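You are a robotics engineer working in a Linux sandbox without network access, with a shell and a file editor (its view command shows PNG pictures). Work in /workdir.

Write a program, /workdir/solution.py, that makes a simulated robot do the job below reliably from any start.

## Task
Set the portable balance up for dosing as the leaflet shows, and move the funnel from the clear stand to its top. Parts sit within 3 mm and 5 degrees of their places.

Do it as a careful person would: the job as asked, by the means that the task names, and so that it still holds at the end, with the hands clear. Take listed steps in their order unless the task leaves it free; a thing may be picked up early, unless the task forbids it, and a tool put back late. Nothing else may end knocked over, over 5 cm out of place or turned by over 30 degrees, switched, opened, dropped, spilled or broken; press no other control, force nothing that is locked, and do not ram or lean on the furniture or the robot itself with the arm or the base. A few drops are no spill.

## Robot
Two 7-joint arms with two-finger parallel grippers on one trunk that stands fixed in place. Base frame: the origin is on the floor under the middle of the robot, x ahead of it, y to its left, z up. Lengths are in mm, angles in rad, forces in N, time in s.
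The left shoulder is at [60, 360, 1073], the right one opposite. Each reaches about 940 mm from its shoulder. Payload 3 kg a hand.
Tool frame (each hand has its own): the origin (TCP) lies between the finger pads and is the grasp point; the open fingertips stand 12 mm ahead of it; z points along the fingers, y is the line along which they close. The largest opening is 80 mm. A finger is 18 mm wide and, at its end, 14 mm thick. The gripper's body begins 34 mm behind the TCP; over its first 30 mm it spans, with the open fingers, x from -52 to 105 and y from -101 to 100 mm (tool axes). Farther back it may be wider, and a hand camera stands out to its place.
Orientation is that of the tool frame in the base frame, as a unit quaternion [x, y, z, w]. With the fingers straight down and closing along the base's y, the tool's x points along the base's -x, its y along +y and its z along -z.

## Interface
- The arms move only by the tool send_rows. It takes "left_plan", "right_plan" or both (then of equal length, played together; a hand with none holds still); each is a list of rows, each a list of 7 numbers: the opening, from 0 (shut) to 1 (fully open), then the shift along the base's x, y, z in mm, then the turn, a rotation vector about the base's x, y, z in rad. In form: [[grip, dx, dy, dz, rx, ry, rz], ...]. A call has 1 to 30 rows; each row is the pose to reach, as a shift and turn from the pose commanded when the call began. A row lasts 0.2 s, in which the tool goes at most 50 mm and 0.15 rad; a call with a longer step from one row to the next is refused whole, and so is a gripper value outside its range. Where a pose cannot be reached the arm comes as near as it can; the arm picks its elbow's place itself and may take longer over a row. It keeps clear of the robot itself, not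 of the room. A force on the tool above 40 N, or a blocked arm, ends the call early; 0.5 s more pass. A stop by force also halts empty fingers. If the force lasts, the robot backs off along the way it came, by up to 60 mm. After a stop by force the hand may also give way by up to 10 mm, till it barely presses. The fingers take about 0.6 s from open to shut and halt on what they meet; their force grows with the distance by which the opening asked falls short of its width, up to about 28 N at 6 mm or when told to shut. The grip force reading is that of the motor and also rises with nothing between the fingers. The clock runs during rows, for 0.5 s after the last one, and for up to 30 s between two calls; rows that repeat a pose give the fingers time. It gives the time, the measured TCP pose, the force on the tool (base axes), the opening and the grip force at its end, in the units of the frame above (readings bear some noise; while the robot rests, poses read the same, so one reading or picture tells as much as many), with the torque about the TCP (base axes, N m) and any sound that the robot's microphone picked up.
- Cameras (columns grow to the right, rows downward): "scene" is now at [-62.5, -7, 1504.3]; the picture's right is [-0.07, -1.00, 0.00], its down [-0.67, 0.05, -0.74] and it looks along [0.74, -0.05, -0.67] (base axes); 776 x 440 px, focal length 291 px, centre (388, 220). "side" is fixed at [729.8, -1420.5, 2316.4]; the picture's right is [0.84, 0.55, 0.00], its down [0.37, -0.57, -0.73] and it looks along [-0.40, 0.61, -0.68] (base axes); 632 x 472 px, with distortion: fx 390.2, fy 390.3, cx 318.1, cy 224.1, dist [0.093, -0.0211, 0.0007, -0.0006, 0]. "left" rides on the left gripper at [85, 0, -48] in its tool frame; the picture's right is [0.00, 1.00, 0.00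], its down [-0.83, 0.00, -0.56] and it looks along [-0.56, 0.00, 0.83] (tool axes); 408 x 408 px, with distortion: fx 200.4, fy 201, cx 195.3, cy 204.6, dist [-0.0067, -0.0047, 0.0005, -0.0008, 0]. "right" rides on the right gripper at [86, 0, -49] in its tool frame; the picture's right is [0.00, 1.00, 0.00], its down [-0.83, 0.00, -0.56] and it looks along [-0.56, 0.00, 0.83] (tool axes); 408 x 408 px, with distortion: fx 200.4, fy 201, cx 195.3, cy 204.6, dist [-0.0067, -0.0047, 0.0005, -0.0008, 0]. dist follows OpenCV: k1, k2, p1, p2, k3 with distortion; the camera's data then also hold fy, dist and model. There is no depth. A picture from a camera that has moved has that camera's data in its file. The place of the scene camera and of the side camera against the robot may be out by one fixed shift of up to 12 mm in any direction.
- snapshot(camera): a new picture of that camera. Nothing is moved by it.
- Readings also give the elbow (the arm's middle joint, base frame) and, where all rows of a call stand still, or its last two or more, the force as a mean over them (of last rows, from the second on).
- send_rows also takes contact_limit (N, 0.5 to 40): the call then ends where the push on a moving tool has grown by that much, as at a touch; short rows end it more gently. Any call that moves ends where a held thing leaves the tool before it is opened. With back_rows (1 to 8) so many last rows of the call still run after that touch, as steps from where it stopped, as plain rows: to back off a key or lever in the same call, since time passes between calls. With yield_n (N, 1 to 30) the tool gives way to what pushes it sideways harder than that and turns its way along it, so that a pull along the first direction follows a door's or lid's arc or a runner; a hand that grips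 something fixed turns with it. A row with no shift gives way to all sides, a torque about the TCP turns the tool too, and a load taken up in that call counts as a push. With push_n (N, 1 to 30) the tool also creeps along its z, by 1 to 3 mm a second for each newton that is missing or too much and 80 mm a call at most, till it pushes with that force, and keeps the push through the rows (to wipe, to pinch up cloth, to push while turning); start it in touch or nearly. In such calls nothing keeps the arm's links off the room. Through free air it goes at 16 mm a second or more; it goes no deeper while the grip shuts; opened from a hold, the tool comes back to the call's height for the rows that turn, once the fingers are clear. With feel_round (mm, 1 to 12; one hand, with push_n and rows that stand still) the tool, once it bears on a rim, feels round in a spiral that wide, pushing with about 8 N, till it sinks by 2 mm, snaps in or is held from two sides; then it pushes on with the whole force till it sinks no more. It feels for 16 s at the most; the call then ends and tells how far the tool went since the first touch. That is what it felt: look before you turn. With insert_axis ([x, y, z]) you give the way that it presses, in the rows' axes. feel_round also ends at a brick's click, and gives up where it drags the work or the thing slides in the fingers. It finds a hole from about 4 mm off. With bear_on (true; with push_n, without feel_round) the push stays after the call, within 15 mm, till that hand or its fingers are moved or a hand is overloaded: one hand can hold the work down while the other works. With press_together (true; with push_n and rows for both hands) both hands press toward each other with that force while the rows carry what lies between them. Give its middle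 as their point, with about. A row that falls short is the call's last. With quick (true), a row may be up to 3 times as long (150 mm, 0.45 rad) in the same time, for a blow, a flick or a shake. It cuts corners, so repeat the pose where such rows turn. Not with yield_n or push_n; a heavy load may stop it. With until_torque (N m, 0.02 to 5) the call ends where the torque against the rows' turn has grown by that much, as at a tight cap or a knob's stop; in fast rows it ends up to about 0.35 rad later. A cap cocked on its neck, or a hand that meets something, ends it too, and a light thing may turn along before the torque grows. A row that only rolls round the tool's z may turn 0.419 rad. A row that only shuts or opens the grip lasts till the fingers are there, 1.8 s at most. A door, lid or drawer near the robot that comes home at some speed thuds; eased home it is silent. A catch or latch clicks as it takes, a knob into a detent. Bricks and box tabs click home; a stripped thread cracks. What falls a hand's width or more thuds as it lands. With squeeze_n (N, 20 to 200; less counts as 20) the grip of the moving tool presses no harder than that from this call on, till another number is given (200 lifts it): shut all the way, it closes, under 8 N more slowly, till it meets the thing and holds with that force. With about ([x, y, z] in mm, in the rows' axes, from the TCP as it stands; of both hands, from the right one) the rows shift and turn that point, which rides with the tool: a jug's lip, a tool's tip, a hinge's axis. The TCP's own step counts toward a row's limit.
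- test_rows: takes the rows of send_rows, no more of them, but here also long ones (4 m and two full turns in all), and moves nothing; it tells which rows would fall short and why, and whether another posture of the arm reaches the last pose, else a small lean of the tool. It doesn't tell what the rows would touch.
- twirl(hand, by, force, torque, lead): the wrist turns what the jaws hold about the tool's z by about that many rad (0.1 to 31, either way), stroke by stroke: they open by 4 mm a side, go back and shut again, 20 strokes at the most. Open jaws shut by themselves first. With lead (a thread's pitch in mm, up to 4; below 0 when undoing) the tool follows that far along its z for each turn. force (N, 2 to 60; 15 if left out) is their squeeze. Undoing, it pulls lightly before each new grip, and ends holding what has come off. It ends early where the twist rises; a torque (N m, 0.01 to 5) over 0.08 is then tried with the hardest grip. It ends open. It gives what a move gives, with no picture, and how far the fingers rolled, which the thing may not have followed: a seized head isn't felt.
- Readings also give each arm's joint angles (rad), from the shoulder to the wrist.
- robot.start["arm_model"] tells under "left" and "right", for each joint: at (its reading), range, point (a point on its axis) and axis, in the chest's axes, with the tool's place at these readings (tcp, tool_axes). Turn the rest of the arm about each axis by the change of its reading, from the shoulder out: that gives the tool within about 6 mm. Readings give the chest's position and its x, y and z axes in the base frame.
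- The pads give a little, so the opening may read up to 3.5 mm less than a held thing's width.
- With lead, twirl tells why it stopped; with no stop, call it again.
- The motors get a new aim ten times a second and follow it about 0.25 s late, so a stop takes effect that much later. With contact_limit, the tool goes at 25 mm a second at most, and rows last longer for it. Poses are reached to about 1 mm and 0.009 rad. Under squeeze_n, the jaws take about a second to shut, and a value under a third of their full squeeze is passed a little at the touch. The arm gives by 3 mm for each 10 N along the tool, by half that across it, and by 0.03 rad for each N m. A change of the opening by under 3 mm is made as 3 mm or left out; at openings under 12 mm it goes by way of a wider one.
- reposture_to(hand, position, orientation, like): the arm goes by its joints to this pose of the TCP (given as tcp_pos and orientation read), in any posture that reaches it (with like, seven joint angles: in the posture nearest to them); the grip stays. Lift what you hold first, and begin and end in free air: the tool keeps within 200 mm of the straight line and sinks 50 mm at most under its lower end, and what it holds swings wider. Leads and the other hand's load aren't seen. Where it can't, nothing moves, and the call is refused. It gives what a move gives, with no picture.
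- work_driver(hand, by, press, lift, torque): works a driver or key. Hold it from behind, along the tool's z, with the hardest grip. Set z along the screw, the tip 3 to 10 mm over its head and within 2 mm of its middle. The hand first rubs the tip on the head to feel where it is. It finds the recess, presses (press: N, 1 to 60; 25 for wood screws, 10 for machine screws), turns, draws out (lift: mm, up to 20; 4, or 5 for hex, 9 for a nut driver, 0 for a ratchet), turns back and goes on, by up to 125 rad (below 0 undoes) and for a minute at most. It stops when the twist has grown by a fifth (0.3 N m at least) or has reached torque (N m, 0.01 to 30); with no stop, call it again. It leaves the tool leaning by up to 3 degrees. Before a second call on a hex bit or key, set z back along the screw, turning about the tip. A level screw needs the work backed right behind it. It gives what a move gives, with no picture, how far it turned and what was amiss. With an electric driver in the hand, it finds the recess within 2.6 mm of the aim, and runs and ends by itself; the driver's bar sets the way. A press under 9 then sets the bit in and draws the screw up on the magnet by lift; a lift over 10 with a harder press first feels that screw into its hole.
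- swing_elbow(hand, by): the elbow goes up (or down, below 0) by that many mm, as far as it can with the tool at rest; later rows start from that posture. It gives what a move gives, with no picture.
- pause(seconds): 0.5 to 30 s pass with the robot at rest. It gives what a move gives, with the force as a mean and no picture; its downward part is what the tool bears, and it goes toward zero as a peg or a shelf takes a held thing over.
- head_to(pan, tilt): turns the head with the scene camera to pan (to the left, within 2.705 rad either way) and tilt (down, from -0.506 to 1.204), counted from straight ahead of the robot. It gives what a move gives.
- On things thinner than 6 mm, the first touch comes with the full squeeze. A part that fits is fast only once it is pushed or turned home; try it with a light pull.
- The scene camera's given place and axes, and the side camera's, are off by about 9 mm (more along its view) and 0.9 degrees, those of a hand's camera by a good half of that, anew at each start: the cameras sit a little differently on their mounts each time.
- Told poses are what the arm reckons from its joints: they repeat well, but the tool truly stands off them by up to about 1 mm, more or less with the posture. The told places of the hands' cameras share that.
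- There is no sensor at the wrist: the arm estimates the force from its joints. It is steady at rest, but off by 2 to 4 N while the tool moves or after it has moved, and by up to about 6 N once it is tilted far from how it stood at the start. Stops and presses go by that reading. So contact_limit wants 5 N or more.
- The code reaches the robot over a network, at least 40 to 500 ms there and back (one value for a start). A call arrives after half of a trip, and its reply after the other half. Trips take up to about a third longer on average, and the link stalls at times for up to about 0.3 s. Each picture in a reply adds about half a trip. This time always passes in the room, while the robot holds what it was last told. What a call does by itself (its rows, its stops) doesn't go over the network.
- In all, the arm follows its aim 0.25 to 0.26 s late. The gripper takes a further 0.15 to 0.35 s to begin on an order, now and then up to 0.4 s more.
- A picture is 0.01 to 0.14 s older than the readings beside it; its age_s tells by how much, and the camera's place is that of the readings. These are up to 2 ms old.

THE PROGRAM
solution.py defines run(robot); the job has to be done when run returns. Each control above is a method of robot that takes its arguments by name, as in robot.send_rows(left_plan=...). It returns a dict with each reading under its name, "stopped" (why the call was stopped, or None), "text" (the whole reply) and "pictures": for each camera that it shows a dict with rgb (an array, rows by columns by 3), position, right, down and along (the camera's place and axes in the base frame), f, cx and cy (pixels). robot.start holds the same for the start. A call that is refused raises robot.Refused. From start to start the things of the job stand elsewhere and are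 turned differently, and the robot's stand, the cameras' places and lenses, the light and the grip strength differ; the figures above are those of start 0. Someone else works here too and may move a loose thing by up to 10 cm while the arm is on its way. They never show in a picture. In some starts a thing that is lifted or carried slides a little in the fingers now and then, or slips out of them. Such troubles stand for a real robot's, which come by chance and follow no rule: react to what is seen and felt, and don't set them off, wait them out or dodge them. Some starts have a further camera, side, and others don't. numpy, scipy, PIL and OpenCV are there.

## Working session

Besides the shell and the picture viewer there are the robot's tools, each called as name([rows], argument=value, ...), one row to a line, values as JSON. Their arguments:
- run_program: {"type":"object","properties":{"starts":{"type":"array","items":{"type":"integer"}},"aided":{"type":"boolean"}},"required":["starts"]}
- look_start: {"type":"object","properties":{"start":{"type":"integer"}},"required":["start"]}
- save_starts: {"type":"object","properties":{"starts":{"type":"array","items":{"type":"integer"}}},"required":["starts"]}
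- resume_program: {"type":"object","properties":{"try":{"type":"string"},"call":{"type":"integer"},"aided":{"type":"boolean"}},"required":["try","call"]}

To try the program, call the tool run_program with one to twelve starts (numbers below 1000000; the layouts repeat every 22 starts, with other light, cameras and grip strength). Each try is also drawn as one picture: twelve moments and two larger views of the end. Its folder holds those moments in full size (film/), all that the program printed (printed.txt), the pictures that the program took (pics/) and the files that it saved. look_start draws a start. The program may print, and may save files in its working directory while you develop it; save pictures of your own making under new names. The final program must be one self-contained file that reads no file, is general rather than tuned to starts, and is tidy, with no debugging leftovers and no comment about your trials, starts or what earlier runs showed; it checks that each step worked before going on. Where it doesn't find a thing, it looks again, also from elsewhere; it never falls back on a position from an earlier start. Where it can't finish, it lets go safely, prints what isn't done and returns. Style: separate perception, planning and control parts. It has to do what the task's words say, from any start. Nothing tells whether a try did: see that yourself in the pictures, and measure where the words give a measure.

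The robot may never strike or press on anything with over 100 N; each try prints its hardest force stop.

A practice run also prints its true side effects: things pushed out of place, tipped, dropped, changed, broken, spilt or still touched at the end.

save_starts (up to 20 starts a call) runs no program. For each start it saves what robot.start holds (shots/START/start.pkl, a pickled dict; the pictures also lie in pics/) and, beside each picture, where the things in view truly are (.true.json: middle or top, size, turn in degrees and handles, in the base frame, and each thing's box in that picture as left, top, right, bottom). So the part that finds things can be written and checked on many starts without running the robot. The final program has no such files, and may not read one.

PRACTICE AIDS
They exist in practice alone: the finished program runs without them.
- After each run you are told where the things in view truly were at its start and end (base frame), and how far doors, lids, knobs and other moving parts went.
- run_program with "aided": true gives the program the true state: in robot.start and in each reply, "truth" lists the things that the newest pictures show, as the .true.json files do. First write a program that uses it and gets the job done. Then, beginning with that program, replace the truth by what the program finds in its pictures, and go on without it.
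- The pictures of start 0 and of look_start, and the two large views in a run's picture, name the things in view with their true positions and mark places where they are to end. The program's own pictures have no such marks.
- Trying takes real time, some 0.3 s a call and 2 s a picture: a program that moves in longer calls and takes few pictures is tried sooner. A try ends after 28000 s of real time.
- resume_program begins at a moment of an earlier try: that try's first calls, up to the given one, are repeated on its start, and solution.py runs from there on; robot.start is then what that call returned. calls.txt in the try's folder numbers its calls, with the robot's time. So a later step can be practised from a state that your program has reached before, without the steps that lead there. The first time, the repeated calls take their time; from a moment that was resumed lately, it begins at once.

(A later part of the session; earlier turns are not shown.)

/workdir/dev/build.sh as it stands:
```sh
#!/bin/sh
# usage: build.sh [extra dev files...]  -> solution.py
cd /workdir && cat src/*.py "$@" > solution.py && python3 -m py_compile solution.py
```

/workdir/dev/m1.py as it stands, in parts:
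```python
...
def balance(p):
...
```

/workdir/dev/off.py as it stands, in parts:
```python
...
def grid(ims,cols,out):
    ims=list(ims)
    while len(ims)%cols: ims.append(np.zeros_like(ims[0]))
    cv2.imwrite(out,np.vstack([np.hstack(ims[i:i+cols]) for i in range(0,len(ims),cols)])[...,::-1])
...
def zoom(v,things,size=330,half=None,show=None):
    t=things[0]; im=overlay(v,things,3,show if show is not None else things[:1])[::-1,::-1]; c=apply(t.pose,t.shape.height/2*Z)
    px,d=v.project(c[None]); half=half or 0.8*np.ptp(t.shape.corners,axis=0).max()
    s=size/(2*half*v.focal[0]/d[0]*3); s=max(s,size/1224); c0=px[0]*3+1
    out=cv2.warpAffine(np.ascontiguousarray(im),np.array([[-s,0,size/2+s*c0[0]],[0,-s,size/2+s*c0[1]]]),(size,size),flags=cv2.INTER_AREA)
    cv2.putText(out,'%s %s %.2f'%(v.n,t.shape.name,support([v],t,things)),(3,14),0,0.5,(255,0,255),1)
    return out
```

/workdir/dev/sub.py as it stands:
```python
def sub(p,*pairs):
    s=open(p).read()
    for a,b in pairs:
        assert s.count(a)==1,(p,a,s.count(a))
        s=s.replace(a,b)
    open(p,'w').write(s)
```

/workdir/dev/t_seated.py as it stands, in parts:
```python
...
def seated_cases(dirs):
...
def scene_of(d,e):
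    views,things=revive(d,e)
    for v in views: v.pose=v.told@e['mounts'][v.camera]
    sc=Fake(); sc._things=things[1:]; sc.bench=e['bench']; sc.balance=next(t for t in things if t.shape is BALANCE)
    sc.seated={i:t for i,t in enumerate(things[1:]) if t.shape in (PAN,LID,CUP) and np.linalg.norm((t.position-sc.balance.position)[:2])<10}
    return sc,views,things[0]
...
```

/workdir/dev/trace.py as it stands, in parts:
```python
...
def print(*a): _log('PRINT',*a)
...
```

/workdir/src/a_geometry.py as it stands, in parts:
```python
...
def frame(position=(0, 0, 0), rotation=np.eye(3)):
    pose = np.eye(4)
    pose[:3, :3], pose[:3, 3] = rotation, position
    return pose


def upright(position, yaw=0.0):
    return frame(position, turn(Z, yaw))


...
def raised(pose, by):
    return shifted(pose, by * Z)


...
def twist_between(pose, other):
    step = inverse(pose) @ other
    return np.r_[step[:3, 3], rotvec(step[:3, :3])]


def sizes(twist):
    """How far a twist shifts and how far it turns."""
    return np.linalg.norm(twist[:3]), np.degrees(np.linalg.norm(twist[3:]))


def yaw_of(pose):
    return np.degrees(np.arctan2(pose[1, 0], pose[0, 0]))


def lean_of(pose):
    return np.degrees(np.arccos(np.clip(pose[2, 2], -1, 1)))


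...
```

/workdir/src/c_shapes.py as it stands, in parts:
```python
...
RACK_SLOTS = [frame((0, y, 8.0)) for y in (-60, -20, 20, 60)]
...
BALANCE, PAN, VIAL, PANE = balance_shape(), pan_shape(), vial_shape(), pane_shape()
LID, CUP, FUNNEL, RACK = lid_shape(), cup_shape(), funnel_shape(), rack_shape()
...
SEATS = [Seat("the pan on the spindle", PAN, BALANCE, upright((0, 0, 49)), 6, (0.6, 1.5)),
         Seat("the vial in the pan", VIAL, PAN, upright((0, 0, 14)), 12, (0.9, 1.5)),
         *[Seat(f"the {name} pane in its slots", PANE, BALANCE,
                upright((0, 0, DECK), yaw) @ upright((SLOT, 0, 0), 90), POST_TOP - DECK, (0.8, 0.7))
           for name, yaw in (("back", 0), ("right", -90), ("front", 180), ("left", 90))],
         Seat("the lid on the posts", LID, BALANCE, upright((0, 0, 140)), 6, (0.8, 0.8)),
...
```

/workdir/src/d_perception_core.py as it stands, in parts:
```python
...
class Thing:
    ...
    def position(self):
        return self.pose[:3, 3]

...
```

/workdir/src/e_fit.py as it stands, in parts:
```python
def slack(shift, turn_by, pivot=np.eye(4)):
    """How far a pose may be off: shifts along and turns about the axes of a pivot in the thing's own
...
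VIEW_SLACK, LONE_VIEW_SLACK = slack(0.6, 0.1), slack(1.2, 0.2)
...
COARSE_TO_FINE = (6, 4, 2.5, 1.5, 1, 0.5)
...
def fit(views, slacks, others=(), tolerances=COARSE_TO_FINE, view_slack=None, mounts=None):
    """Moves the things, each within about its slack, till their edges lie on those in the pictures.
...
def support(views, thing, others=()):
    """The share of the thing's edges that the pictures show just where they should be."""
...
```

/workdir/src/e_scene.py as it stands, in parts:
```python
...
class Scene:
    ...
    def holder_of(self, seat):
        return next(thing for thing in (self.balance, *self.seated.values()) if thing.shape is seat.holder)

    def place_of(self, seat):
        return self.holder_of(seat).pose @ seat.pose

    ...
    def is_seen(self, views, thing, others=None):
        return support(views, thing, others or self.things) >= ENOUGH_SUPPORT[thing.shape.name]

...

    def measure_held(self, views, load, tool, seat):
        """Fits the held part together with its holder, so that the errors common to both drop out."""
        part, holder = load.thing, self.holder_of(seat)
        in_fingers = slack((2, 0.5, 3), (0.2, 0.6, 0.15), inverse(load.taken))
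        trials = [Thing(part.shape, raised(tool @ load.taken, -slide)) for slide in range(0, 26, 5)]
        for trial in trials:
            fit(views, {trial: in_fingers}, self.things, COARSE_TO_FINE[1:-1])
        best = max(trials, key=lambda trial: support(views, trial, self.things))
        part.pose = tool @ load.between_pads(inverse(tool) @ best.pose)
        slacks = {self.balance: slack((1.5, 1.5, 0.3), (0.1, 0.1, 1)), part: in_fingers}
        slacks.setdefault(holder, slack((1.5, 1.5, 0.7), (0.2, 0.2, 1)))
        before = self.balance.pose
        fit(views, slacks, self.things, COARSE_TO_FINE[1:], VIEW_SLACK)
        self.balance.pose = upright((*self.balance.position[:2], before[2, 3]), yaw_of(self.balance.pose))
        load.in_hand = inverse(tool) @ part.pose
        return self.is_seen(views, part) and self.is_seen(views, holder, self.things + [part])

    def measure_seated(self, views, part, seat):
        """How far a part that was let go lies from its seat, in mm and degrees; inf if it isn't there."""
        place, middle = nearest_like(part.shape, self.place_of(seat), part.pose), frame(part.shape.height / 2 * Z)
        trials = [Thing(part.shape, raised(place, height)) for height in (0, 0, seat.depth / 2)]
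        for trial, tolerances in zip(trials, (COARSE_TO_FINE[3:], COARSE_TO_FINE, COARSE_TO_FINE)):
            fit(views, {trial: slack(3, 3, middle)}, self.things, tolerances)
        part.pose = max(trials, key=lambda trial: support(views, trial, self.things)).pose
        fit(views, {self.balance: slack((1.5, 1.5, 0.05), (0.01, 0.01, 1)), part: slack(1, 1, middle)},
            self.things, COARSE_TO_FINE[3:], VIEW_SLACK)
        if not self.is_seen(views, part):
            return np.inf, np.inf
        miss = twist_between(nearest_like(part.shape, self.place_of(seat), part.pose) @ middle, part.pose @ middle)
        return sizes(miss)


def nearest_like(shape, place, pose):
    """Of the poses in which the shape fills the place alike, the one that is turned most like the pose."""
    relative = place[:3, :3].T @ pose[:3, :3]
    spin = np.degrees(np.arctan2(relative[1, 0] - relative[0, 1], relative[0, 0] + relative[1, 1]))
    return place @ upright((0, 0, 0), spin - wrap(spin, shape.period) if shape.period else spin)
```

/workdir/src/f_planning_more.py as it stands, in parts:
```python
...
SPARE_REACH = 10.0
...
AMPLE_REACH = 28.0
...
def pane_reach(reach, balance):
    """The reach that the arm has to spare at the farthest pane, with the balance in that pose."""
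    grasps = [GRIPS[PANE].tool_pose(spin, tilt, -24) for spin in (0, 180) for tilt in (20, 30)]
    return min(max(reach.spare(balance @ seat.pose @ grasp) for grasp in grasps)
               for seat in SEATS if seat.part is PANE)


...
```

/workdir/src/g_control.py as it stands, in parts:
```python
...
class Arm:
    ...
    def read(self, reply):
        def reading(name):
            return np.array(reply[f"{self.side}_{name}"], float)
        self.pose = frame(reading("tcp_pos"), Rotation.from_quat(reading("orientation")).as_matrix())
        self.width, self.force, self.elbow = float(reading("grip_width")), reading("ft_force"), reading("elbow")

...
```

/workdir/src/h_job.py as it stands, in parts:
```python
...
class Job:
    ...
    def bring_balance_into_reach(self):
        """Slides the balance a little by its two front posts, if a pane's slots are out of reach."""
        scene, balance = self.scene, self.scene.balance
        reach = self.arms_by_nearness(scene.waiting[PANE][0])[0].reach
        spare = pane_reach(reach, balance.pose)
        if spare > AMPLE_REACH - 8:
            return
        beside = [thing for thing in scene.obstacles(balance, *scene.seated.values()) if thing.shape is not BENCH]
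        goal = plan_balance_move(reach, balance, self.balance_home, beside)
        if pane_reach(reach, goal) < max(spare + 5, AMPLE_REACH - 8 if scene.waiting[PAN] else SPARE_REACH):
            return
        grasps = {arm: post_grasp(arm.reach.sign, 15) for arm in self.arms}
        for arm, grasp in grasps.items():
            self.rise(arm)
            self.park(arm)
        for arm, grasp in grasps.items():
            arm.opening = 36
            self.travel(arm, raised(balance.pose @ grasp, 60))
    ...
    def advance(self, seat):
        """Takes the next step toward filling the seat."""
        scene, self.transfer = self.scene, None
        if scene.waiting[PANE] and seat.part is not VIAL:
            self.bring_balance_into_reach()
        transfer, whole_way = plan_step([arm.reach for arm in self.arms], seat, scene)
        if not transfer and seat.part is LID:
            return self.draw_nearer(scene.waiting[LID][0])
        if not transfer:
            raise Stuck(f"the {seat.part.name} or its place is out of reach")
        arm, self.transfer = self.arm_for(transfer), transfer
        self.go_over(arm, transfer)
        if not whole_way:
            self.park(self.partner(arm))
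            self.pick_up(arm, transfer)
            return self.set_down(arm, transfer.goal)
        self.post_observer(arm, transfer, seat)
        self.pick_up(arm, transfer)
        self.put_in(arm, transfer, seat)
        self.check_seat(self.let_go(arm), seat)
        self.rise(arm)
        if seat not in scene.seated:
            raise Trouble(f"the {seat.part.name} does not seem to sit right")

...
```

View /workdir/v/a.png

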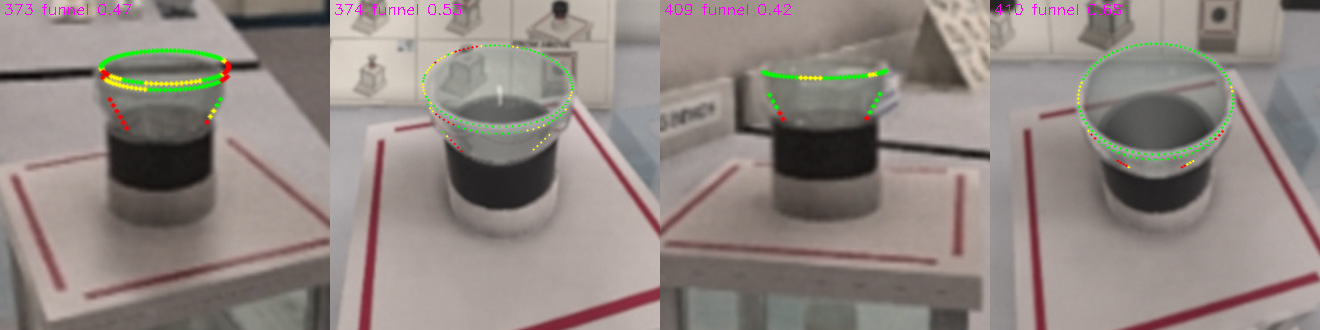

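```bash
cd /workdir && python3 - <<'EOF'
exec(open('dev/sub.py').read())
sub('src/e_scene.py',('''        place, middle = nearest_like(part.shape, self.place_of(seat), part.pose), frame(part.shape.height / 2 * Z)
''','''        fit(views, self.holder_slacks(seat), self.things + [part], COARSE_TO_FINE[2:], VIEW_SLACK)
        place, middle = nearest_like(part.shape, self.place_of(seat), part.pose), frame(part.shape.height / 2 * Z)
'''),('''        fit(views, {self.balance: slack((1.5, 1.5, 0.05), (0.01, 0.01, 1)), part: slack(1, 1, middle)},
            self.things, COARSE_TO_FINE[3:], VIEW_SLACK)
        if not self.is_seen(views, part):
            return np.inf, np.inf
        miss = twist_between(nearest_like(part.shape, self.place_of(seat), part.pose) @ middle, part.pose @ middle)
        return sizes(miss)
''','''        if not self.is_seen(views, part):
            return np.inf, np.inf
        return sizes(twist_between(nearest_like(part.shape, place, part.pose) @ middle, part.pose @ middle))
'''),('''    def measure_held(self''','''    def holder_slacks(self, seat):
        """How far the balance, and the part on it that holds the seat, may lie from where they were seen."""
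        return {self.holder_of(seat): slack((1.5, 1.5, 0.7), (0.2, 0.2, 1)),
                self.balance: slack((1.5, 1.5, 0.05), (0.01, 0.01, 1))}

    def measure_held(self'''))
EOF
OMP_NUM_THREADS=1 python3 dev/t_seated.py 023,024,025,026,027,034,035
```

```text
runs/024_start11 350 the lid on the posts [2.8 0.3]
runs/025_start12 336 the lid on the posts [2.4 0.4]
runs/025_start13 349 the funnel in the cup [2.6 2.1]
runs/035_start29 374 the funnel in the cup [4.  2.4]
runs/035_start29 380 the funnel in the cup [3.9 2.4]
pan 26 pass 26 mean [0.48 0.25 0.76] max [1.16 0.62 0.8 ] min [0.17 0.03 0.66]
vial 28 pass 28 mean [0.68 0.77 0.57] max [1.24 1.53 0.67] min [0.13 0.22 0.45]
pane 104 pass 104 mean [0.58 0.35 0.8 ] max [1.27 0.96 0.87] min [0.07 0.1  0.67]
lid 25 pass 25 mean [1.02 0.23 0.68] max [2.79 0.56 0.83] min [0.23 0.03 0.6 ]
cup 25 pass 25 mean [0.63 0.54 0.84] max [0.99 0.88 0.89] min [0.21 0.2  0.78]
funnel 27 pass 25 mean [1.4  0.91 0.55] max [3.96 2.41 0.68] min [0.21 0.11 0.47]
```

```bash
cd /workdir && cat > /tmp/t.py <<'EOF'
__name__='x'
exec(open('/workdir/dev/t_seated.py').read())
for run,n in (('024_start11',350),('025_start12',336),('035_start29',374),('025_start13',349)):
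    for d,e,seat,l in seated_cases(['runs/'+run]):
        if e['n']!=n: continue
        sc,views,part=scene_of(d,e); print(l[:130]); b0=sc.place_of(seat)
        fit(views, sc.holder_slacks(seat), sc.things + [part], COARSE_TO_FINE[2:], VIEW_SLACK)
        print(' place moved',(sc.place_of(seat)-b0)[:3,3],'views',[(v.pose-v.told@e['mounts'][v.camera])[:3,3] for v in views],[round(support([v],sc.balance,sc.things+[part]),2) for v in views])
        place, middle = nearest_like(part.shape, sc.place_of(seat), part.pose), frame(part.shape.height / 2 * Z)
        print(' at seat',[round(support([v],Thing(part.shape,place),sc.things),2) for v in views])
        for h,tol,sl in ((0,3,slack(1,1,middle)),(0,3,slack(3,3,middle)),(0,0,slack(3,3,middle)),(seat.depth/2,0,slack(3,3,middle))):
            t=Thing(part.shape,raised(place,h)); fit(views,{t:sl},sc.things,COARSE_TO_FINE[tol:])
            print('  ',h,tol,((t.pose@middle)-(place@middle))[:3,3],round(lean_of(t.pose),1),[round(support([v],t,sc.things),2) for v in views],round(support(views,t,sc.things),2))
EOF
OMP_NUM_THREADS=1 python3 /tmp/t.py
```

```text
350 is_seen lid True (769.7 -34.5 865.6 y104.3 l0.2) 0.83 0.55 TRUE [771.0, -35.0, 880.0] err [-1.3  0.6  0.1] yaw -76.0 tilt 0 [0
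 place moved [ 0.11 -0.14 -0.  ] views [array([0., 0., 0.]), array([-0.02,  0.02,  0.07])] [0.0, np.float64(0.67)]
 at seat [np.float64(0.05), np.float64(0.58)]
   0 3 [-2.57  0.91 -0.09] 0.2 [np.float64(0.81), np.float64(0.41)] 0.75
   0 3 [-2.63  0.94 -0.15] 0.2 [np.float64(0.81), np.float64(0.41)] 0.75
   0 0 [-2.63  0.94 -0.15] 0.2 [np.float64(0.81), np.float64(0.41)] 0.75
   3.0 0 [-2.62  0.94 -0.11] 0.2 [np.float64(0.82), np.float64(0.41)] 0.76
336 is_seen lid True (782.4 -22.0 865.1 y-73.7 l0.1) 0.61 0.66 TRUE [780.0, -24.0, 880.0] err [ 2.3  2.  -0.4] yaw -74.0 tilt 0 [0
 place moved [-0.02 -0.49  0.  ] views [array([-0.37, -0.06, -0.08]), array([ 0.37,  0.14, -0.03])] [np.float64(0.07), np.float64(0.65)]
 at seat [np.float64(0.09), np.float64(0.64)]
   0 3 [0.15 2.23 0.52] 0.3 [np.float64(0.57), np.float64(0.62)] 0.59
   0 3 [0.15 2.36 0.52] 0.2 [np.float64(0.58), np.float64(0.61)] 0.6
   0 0 [0.15 2.36 0.52] 0.2 [np.float64(0.58), np.float64(0.61)] 0.6
   3.0 0 [0.13 2.36 0.55] 0.2 [np.float64(0.58), np.float64(0.61)] 0.6
374 is_seen funnel True (764.6 -35.3 851.4 y0.3 l2.4) 0.47 0.53 TRUE [767.0, -41.0, 894.0] err [-3.   3.9  3.4] yaw -85.0 tilt 0 [
 place moved [-0.02  0.49  0.1 ] views [array([-0.12,  0.06,  0.12]), array([ 0.11, -0.12,  0.01])] [np.float64(0.63), np.float64(0.22)]
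 at seat [np.float64(0.18), np.float64(0.24)]
   0 3 [-1.08  0.69  1.11] 0.9 [np.float64(0.39), np.float64(0.39)] 0.41
   0 3 [-2.15  2.64  2.02] 2.3 [np.float64(0.45), np.float64(0.52)] 0.52
   0 0 [-2.21  2.68  2.08] 2.4 [np.float64(0.45), np.float64(0.51)] 0.51
   34.0 0 [-3.07 -1.44 33.57] 2.3 [np.float64(0.2), np.float64(0.12)] 0.15
349 is_seen funnel True (773.4 -37.4 847.9 y-0.2 l1.9) 0.68 0.16 TRUE [771.0, -37.0, 894.0] err [ 0.9  0.1 -0.1] yaw -108.0 tilt 0
 place moved [0.49 0.37 0.13] views [array([ 0.12, -0.06, -0.09]), array([-0.19, -0.01,  0.13])] [np.float64(0.71), np.float64(0.72)]
 at seat [np.float64(0.54), np.float64(0.27)]
   0 3 [-0.12  0.16  0.26] 0.5 [np.float64(0.61), np.float64(0.31)] 0.58
   0 3 [0.12 0.27 0.33] 0.8 [np.float64(0.61), np.float64(0.33)] 0.59
   0 0 [ 2.3  -0.44 -1.11] 1.8 [np.float64(0.68), np.float64(0.13)] 0.6
   34.0 0 [ 1.37 -1.07 37.  ] 0.6 [np.float64(0.22), np.float64(0.01)] 0.19
```

```bash
cd /workdir && cat > /tmp/t.py <<'EOF'
__name__='x'
exec(open('/workdir/dev/t_seated.py').read())
ims=[]
for d,e,seat,l in seated_cases(['runs/035_start29']):
    if e['n']!=374: continue
    sc,views,part=scene_of(d,e)
    fit(views, sc.holder_slacks(seat), sc.things + [part], COARSE_TO_FINE[2:], VIEW_SLACK)
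    t=Thing(part.shape,sc.place_of(seat)); lid=sc.holder_of(SEATS[-2])
    for v in views:
        ims.append(zoom(v,[Thing(FUNNEL,raised(t.pose,20))]+sc.things,half=50,show=[]))
        im=zoom(v,[Thing(FUNNEL,raised(t.pose,20))]+sc.things,half=50,show=[t,sc.holder_of(seat),lid]); ims.append(im)
grid(ims,4,'/workdir/v/a.png')
EOF
OMP_NUM_THREADS=1 python3 /tmp/t.py
```

```text
(no output)
```

View /workdir/v/a.png

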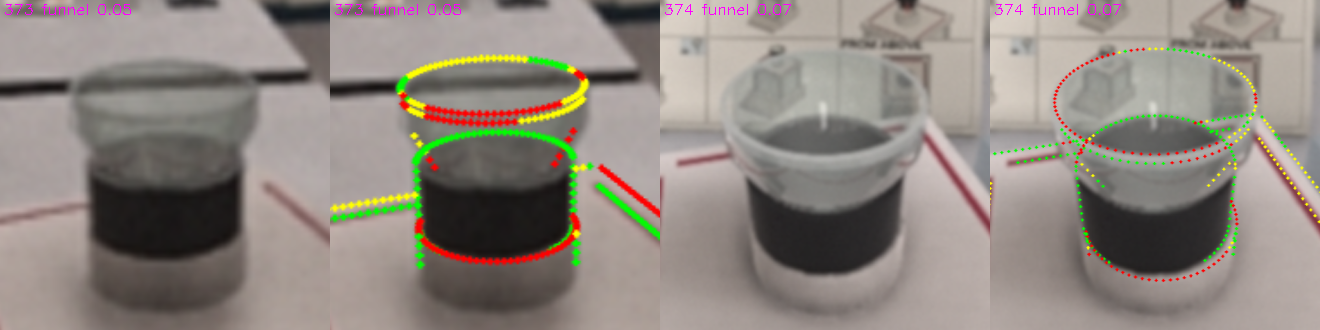

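```bash
cd /workdir && python3 - <<'EOF'
exec(open('dev/sub.py').read())
s=open('src/e_scene.py').read()
a=s.index('    def measure_seated'); b=s.index('def nearest_like')
s=s[:a]+'''    def measure_seated(self, views, part, seat):
        """How far a part that was let go lies from its seat, in mm and degrees; inf if it isn't there.

        Since a seat centres its part, a pose beside it counts only if it fits the pictures clearly better."""
        middle = frame(part.shape.height / 2 * Z)
        place = nearest_like(part.shape, self.place_of(seat), part.pose)
        snug, *loose = [Thing(part.shape, raised(place, height)) for height in (0, 0, seat.depth / 2)]
        fit(views, {snug: slack(1, 1, middle), **self.holder_slacks(seat)}, self.things, COARSE_TO_FINE[2:], VIEW_SLACK)
        for trial in loose:
            fit(views, {trial: slack(3, 3, middle)}, self.things)
        part.pose = max([snug, *loose], key=lambda trial: support(views, trial, self.things)
                        * (1.35 if trial is snug else 1)).pose
        if not self.is_seen(views, part):
            return np.inf, np.inf
        place = nearest_like(part.shape, self.place_of(seat), part.pose)
        return sizes(twist_between(place @ middle, part.pose @ middle))


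'''+s[b:]
open('src/e_scene.py','w').write(s)
EOF
(OMP_NUM_THREADS=1 python3 dev/t_seated.py 023,024,025,026,027,034,035 > /tmp/a.txt & OMP_NUM_THREADS=1 python3 dev/t_seated.py 024,034,035 pan,vial,pane,lid,cup,funnel 5 > /tmp/b.txt; wait); cat /tmp/a.txt; echo; cat /tmp/b.txt
```

```text
pan 26 pass 26 mean [0.38 0.13 0.77] max [0.85 0.23 0.82] min [0.1  0.02 0.69]
vial 28 pass 28 mean [0.58 0.33 0.57] max [0.92 0.63 0.67] min [0.13 0.13 0.45]
pane 104 pass 104 mean [0.42 0.23 0.8 ] max [0.85 0.6  0.87] min [0.07 0.05 0.67]
lid 25 pass 25 mean [0.6  0.23 0.7 ] max [1.16 0.49 0.83] min [0.15 0.07 0.61]
cup 25 pass 25 mean [0.52 0.11 0.83] max [0.83 0.25 0.88] min [0.24 0.02 0.76]
funnel 27 pass 27 mean [0.85 0.46 0.55] max [1.52 1.15 0.68] min [0.2  0.11 0.45]

pan 17 pass 0 mean [3.76 0.36 0.61] max [4.38 0.5  0.7 ] min [3.29 0.14 0.5 ]
vial 19 pass 13 mean [2.95 0.61 0.49] max [5.34 1.01 0.67] min [2.14 0.38 0.41]
pane 68 pass 25 mean [3.07 0.34 0.72] max [4.61 1.59 0.83] min [0.5  0.04 0.51]
lid 17 pass 0 mean [4.02 0.34 0.68] max [4.55 0.53 0.77] min [3.56 0.13 0.61]
cup 17 pass 0 mean [4.43 0.43 0.8 ] max [4.81 0.73 0.88] min [3.2  0.13 0.63]
funnel 19 pass 9 mean [3.21 0.97 0.49] max [6.51 3.26 0.66] min [1.46 0.01 0.37]
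```

```bash
cd /workdir && python3 - <<'EOF'
exec(open('dev/sub.py').read())
s=open('src/e_scene.py').read()
a=s.index('    def measure_seated'); b=s.index('def nearest_like')
s=s[:a]+'''    def measure_seated(self, views, part, seat):
        """How far a part that was let go lies from its seat, in mm and degrees; inf if it isn't there."""
        middle = frame(part.shape.height / 2 * Z)
        place = nearest_like(part.shape, self.place_of(seat), part.pose)
        trials = [Thing(part.shape, raised(place, height)) for height in (0, 0, seat.depth / 2)]
        for trial, freedom, first in zip(trials, (1.5, 3, 3), (3, 0, 0)):
            fit(views, {trial: slack(freedom, freedom, middle)}, self.things, COARSE_TO_FINE[first:])
        part.pose = max(trials, key=lambda trial: support(views, trial, self.things)).pose
        fit(views, {part: slack(1, 1, middle), **self.holder_slacks(seat)}, self.things, COARSE_TO_FINE[3:], VIEW_SLACK)
        if not self.is_seen(views, part):
            return np.inf, np.inf
        place = nearest_like(part.shape, self.place_of(seat), part.pose)
        return sizes(twist_between(place @ middle, part.pose @ middle))


'''+s[b:]
open('src/e_scene.py','w').write(s)
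sub('src/e_scene.py',('''        slacks = {self.balance: slack((1.5, 1.5, 0.3), (0.1, 0.1, 1)), part: in_fingers}
        slacks.setdefault(holder, slack((1.5, 1.5, 0.7), (0.2, 0.2, 1)))
        before = self.balance.pose
        fit(views, slacks, self.things, COARSE_TO_FINE[1:], VIEW_SLACK)
        self.balance.pose = upright((*self.balance.position[:2], before[2, 3]), yaw_of(self.balance.pose))
''','''        self.fit_with_holder(views, part, in_fingers, seat, COARSE_TO_FINE[1:])
'''),('''    def holder_slacks(self, seat):
        """How far the balance, and the part on it that holds the seat, may lie from where they were seen."""
        return {self.holder_of(seat): slack((1.5, 1.5, 0.7), (0.2, 0.2, 1)),
                self.balance: slack((1.5, 1.5, 0.05), (0.01, 0.01, 1))}
''','''    def fit_with_holder(self, views, part, freedom, seat, tolerances):
        """Fits the part together with its holder and the balance, so that the errors common to them drop out."""
        slacks = {self.holder_of(seat): slack((1.5, 1.5, 0.7), (0.2, 0.2, 1)),
                  self.balance: slack((1.5, 1.5, 0.3), (0.1, 0.1, 1)), part: freedom}
        foot = self.balance.position[2]
        fit(views, slacks, self.things, tolerances, VIEW_SLACK)
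        self.balance.pose = upright((*self.balance.position[:2], foot), yaw_of(self.balance.pose))
'''),('''        """Fits the held part together with its holder, so that the errors common to both drop out."""
''','''        """Measures how the part lies in the fingers, where it may have slid. Tells whether it was seen."""
'''),('''        fit(views, {part: slack(1, 1, middle), **self.holder_slacks(seat)}, self.things, COARSE_TO_FINE[3:], VIEW_SLACK)
''','''        self.fit_with_holder(views, part, slack(1, 1, middle), seat, COARSE_TO_FINE[3:])
'''))
sub('src/h_job.py',('''        spare = pane_reach(reach, balance.pose)
        if spare > AMPLE_REACH - 8:
            return
''','''        spare, wanted = pane_reach(reach, balance.pose), AMPLE_REACH - 8 if scene.waiting[PAN] else SPARE_REACH
        if spare > wanted:
            return
'''),('''max(spare + 5, AMPLE_REACH - 8 if scene.waiting[PAN] else SPARE_REACH):''','''max(spare + 5, wanted):'''),
('''        if scene.waiting[PANE] and seat.part is not VIAL:
''','''        if seat.part in (PAN, PANE) and len(scene.waiting[PANE]) == len(RACK_SLOTS):
'''))
EOF
(OMP_NUM_THREADS=1 python3 dev/t_seated.py 023,024,025,026,027,034,035 > /tmp/a.txt & OMP_NUM_THREADS=1 python3 dev/t_seated.py 024,034,035 pan,vial,pane,lid,cup,funnel 5 > /tmp/b.txt; wait); cat /tmp/a.txt; echo; cat /tmp/b.txt; grep -h plan_balance_move runs/035*/log.txt runs/02[4-7]*/log.txt | awk '{print $1, $(NF-1)}' | tr '\n' ';'
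```

```text
runs/035_start29 374 the funnel in the cup [4.1 2.5]
runs/035_start29 380 the funnel in the cup [4.  2.5]
pan 26 pass 26 mean [0.57 0.31 0.76] max [1.41 0.81 0.81] min [0.3  0.06 0.65]
vial 28 pass 28 mean [0.74 0.69 0.57] max [1.32 1.61 0.67] min [0.02 0.26 0.45]
pane 104 pass 104 mean [0.76 0.36 0.8 ] max [1.73 1.08 0.87] min [0.06 0.07 0.68]
lid 25 pass 25 mean [0.76 0.24 0.7 ] max [1.5  0.53 0.83] min [0.19 0.04 0.61]
cup 25 pass 25 mean [0.59 0.59 0.83] max [0.96 1.08 0.88] min [0.26 0.02 0.77]
funnel 27 pass 25 mean [1.31 0.92 0.56] max [4.15 2.52 0.69] min [0.11 0.16 0.48]

pan 17 pass 0 mean [4.7  0.35 0.75] max [5.44 0.65 0.8 ] min [4.09 0.09 0.65]
vial 19 pass 0 mean [4.69 1.17 0.55] max [5.59 6.08 0.67] min [3.33 0.1  0.44]
pane 68 pass 0 mean [4.36 0.38 0.79] max [5.2  1.18 0.86] min [3.26 0.05 0.68]
lid 17 pass 0 mean [5.16 0.23 0.69] max [5.79 0.53 0.82] min [4.52 0.04 0.61]
cup 17 pass 0 mean [4.58 0.44 0.82] max [4.83 1.15 0.87] min [4.06 0.06 0.77]
funnel 19 pass 0 mean [5.35 1.51 0.57] max [7.1  3.8  0.66] min [4.22 0.26 0.49]
40 24;40 26;126 26;269 26;40 26;137 26;196 26;40 27;40 25;40 27;40 26;40 9;115 26;40 27;40 27;40 24;40 28;40 28;40 27;40 27;40 28;40 26;125 26;40 28;40 28;40 28;40 27;40 27;68 28;40 28;
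```

```bash
cd /workdir && for f in runs/0{19,2[0-9],3[0-9]}_*/log.txt; do grep -H -B3 'TROUBLE.*slipped' $f | grep 'rows\|TROUBLE' | tail -n 20 | grep -B1 TROUBLE | grep -v '^--' | sed 's/.log.txt.//; s/runs.//; s/ f \[.*\] w/ w/; s/ t [0-9].*STOP stopped/ STOP/; s/(.*//; s/{.*}//' | cut -c1-140; done
```

```text
019_start2246    rows l 9 [ 0.  0. 30.] g0  -> [705.2 131.3 855.1] w 0.0 STOP in row 8 
019_start2246 TROUBLE the pane slipped out of the fingers
020_start254    rows r 9 [ 43.8 209.9   0.2] g0  -> [ 752.3 -147.2  925.6] w 0.0 STOP in row 4 
020_start254 TROUBLE the pan slipped out of the fingers
024_start678    rows r 10 [  0.   0. 143.] g0  -> [ 667.3 -182.3  901.3] w 0.0 STOP in row 8 
024_start678 TROUBLE the pan slipped out of the fingers
025_start14321    rows l 9 [ 0.  0. 30.] g0  -> [693.1 209.6 854. ] w 0.0 STOP in row 8 
025_start14321 TROUBLE the pane slipped out of the fingers
025_start18245    rows l 9 [  0.    0.  133.4] g0  -> [649.6 123.5 907.1] w 0.0 STOP in row 4 
025_start18245 TROUBLE the pane slipped out of the fingers
026_start6134    rows l 10 [  0.    0.  141.6] g0  -> [894.1 243.2 848. ] w 0.0 STOP in row 5 
026_start6134 TROUBLE the lid slipped out of the fingers
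027_start0120    rows l 9 [ 0.  0. 30.] g0  -> [721.7 283.3 853.5] w 0.0 STOP in row 8 
027_start0120 TROUBLE the pane slipped out of the fingers
027_start0121    rows l 4 [ 0.  0. 20.] g0  -> [721.9 283.4 873.5] w 0.0 t 187.5 q7 -12,34,19,105,-17,39,15
027_start0121 TROUBLE the pane slipped out of the fingers
028_start18332    rows l 10 [  0.    0.  141.8] g0  -> [910.7 204.6 849.1] w 0.0 STOP in row 5 
028_start18332 TROUBLE the lid slipped out of the fingers
028_start18353    rows l 9 [ 0.  0. 30.] g0  -> [912.7 203.1 786.7] w 8.2 STOP in row 9 
028_start18353 TROUBLE the lid slipped out of the fingers
032_start11303    rows l 9 [ 0.  0. 30.] g0  -> [907.5 227.5 782. ] w 38.1 STOP in row 7 
032_start11303 TROUBLE the lid slipped out of the fingers
035_start24338    rows l 9 [ 0.  0. 30.] g0  -> [907.9 226.5 784.3] w 38.2 STOP in row 9 
035_start24338 TROUBLE the lid slipped out of the fingers
```

```bash
cd /workdir && dev/build.sh dev/trace.py && echo ok
```

```text
ok
```

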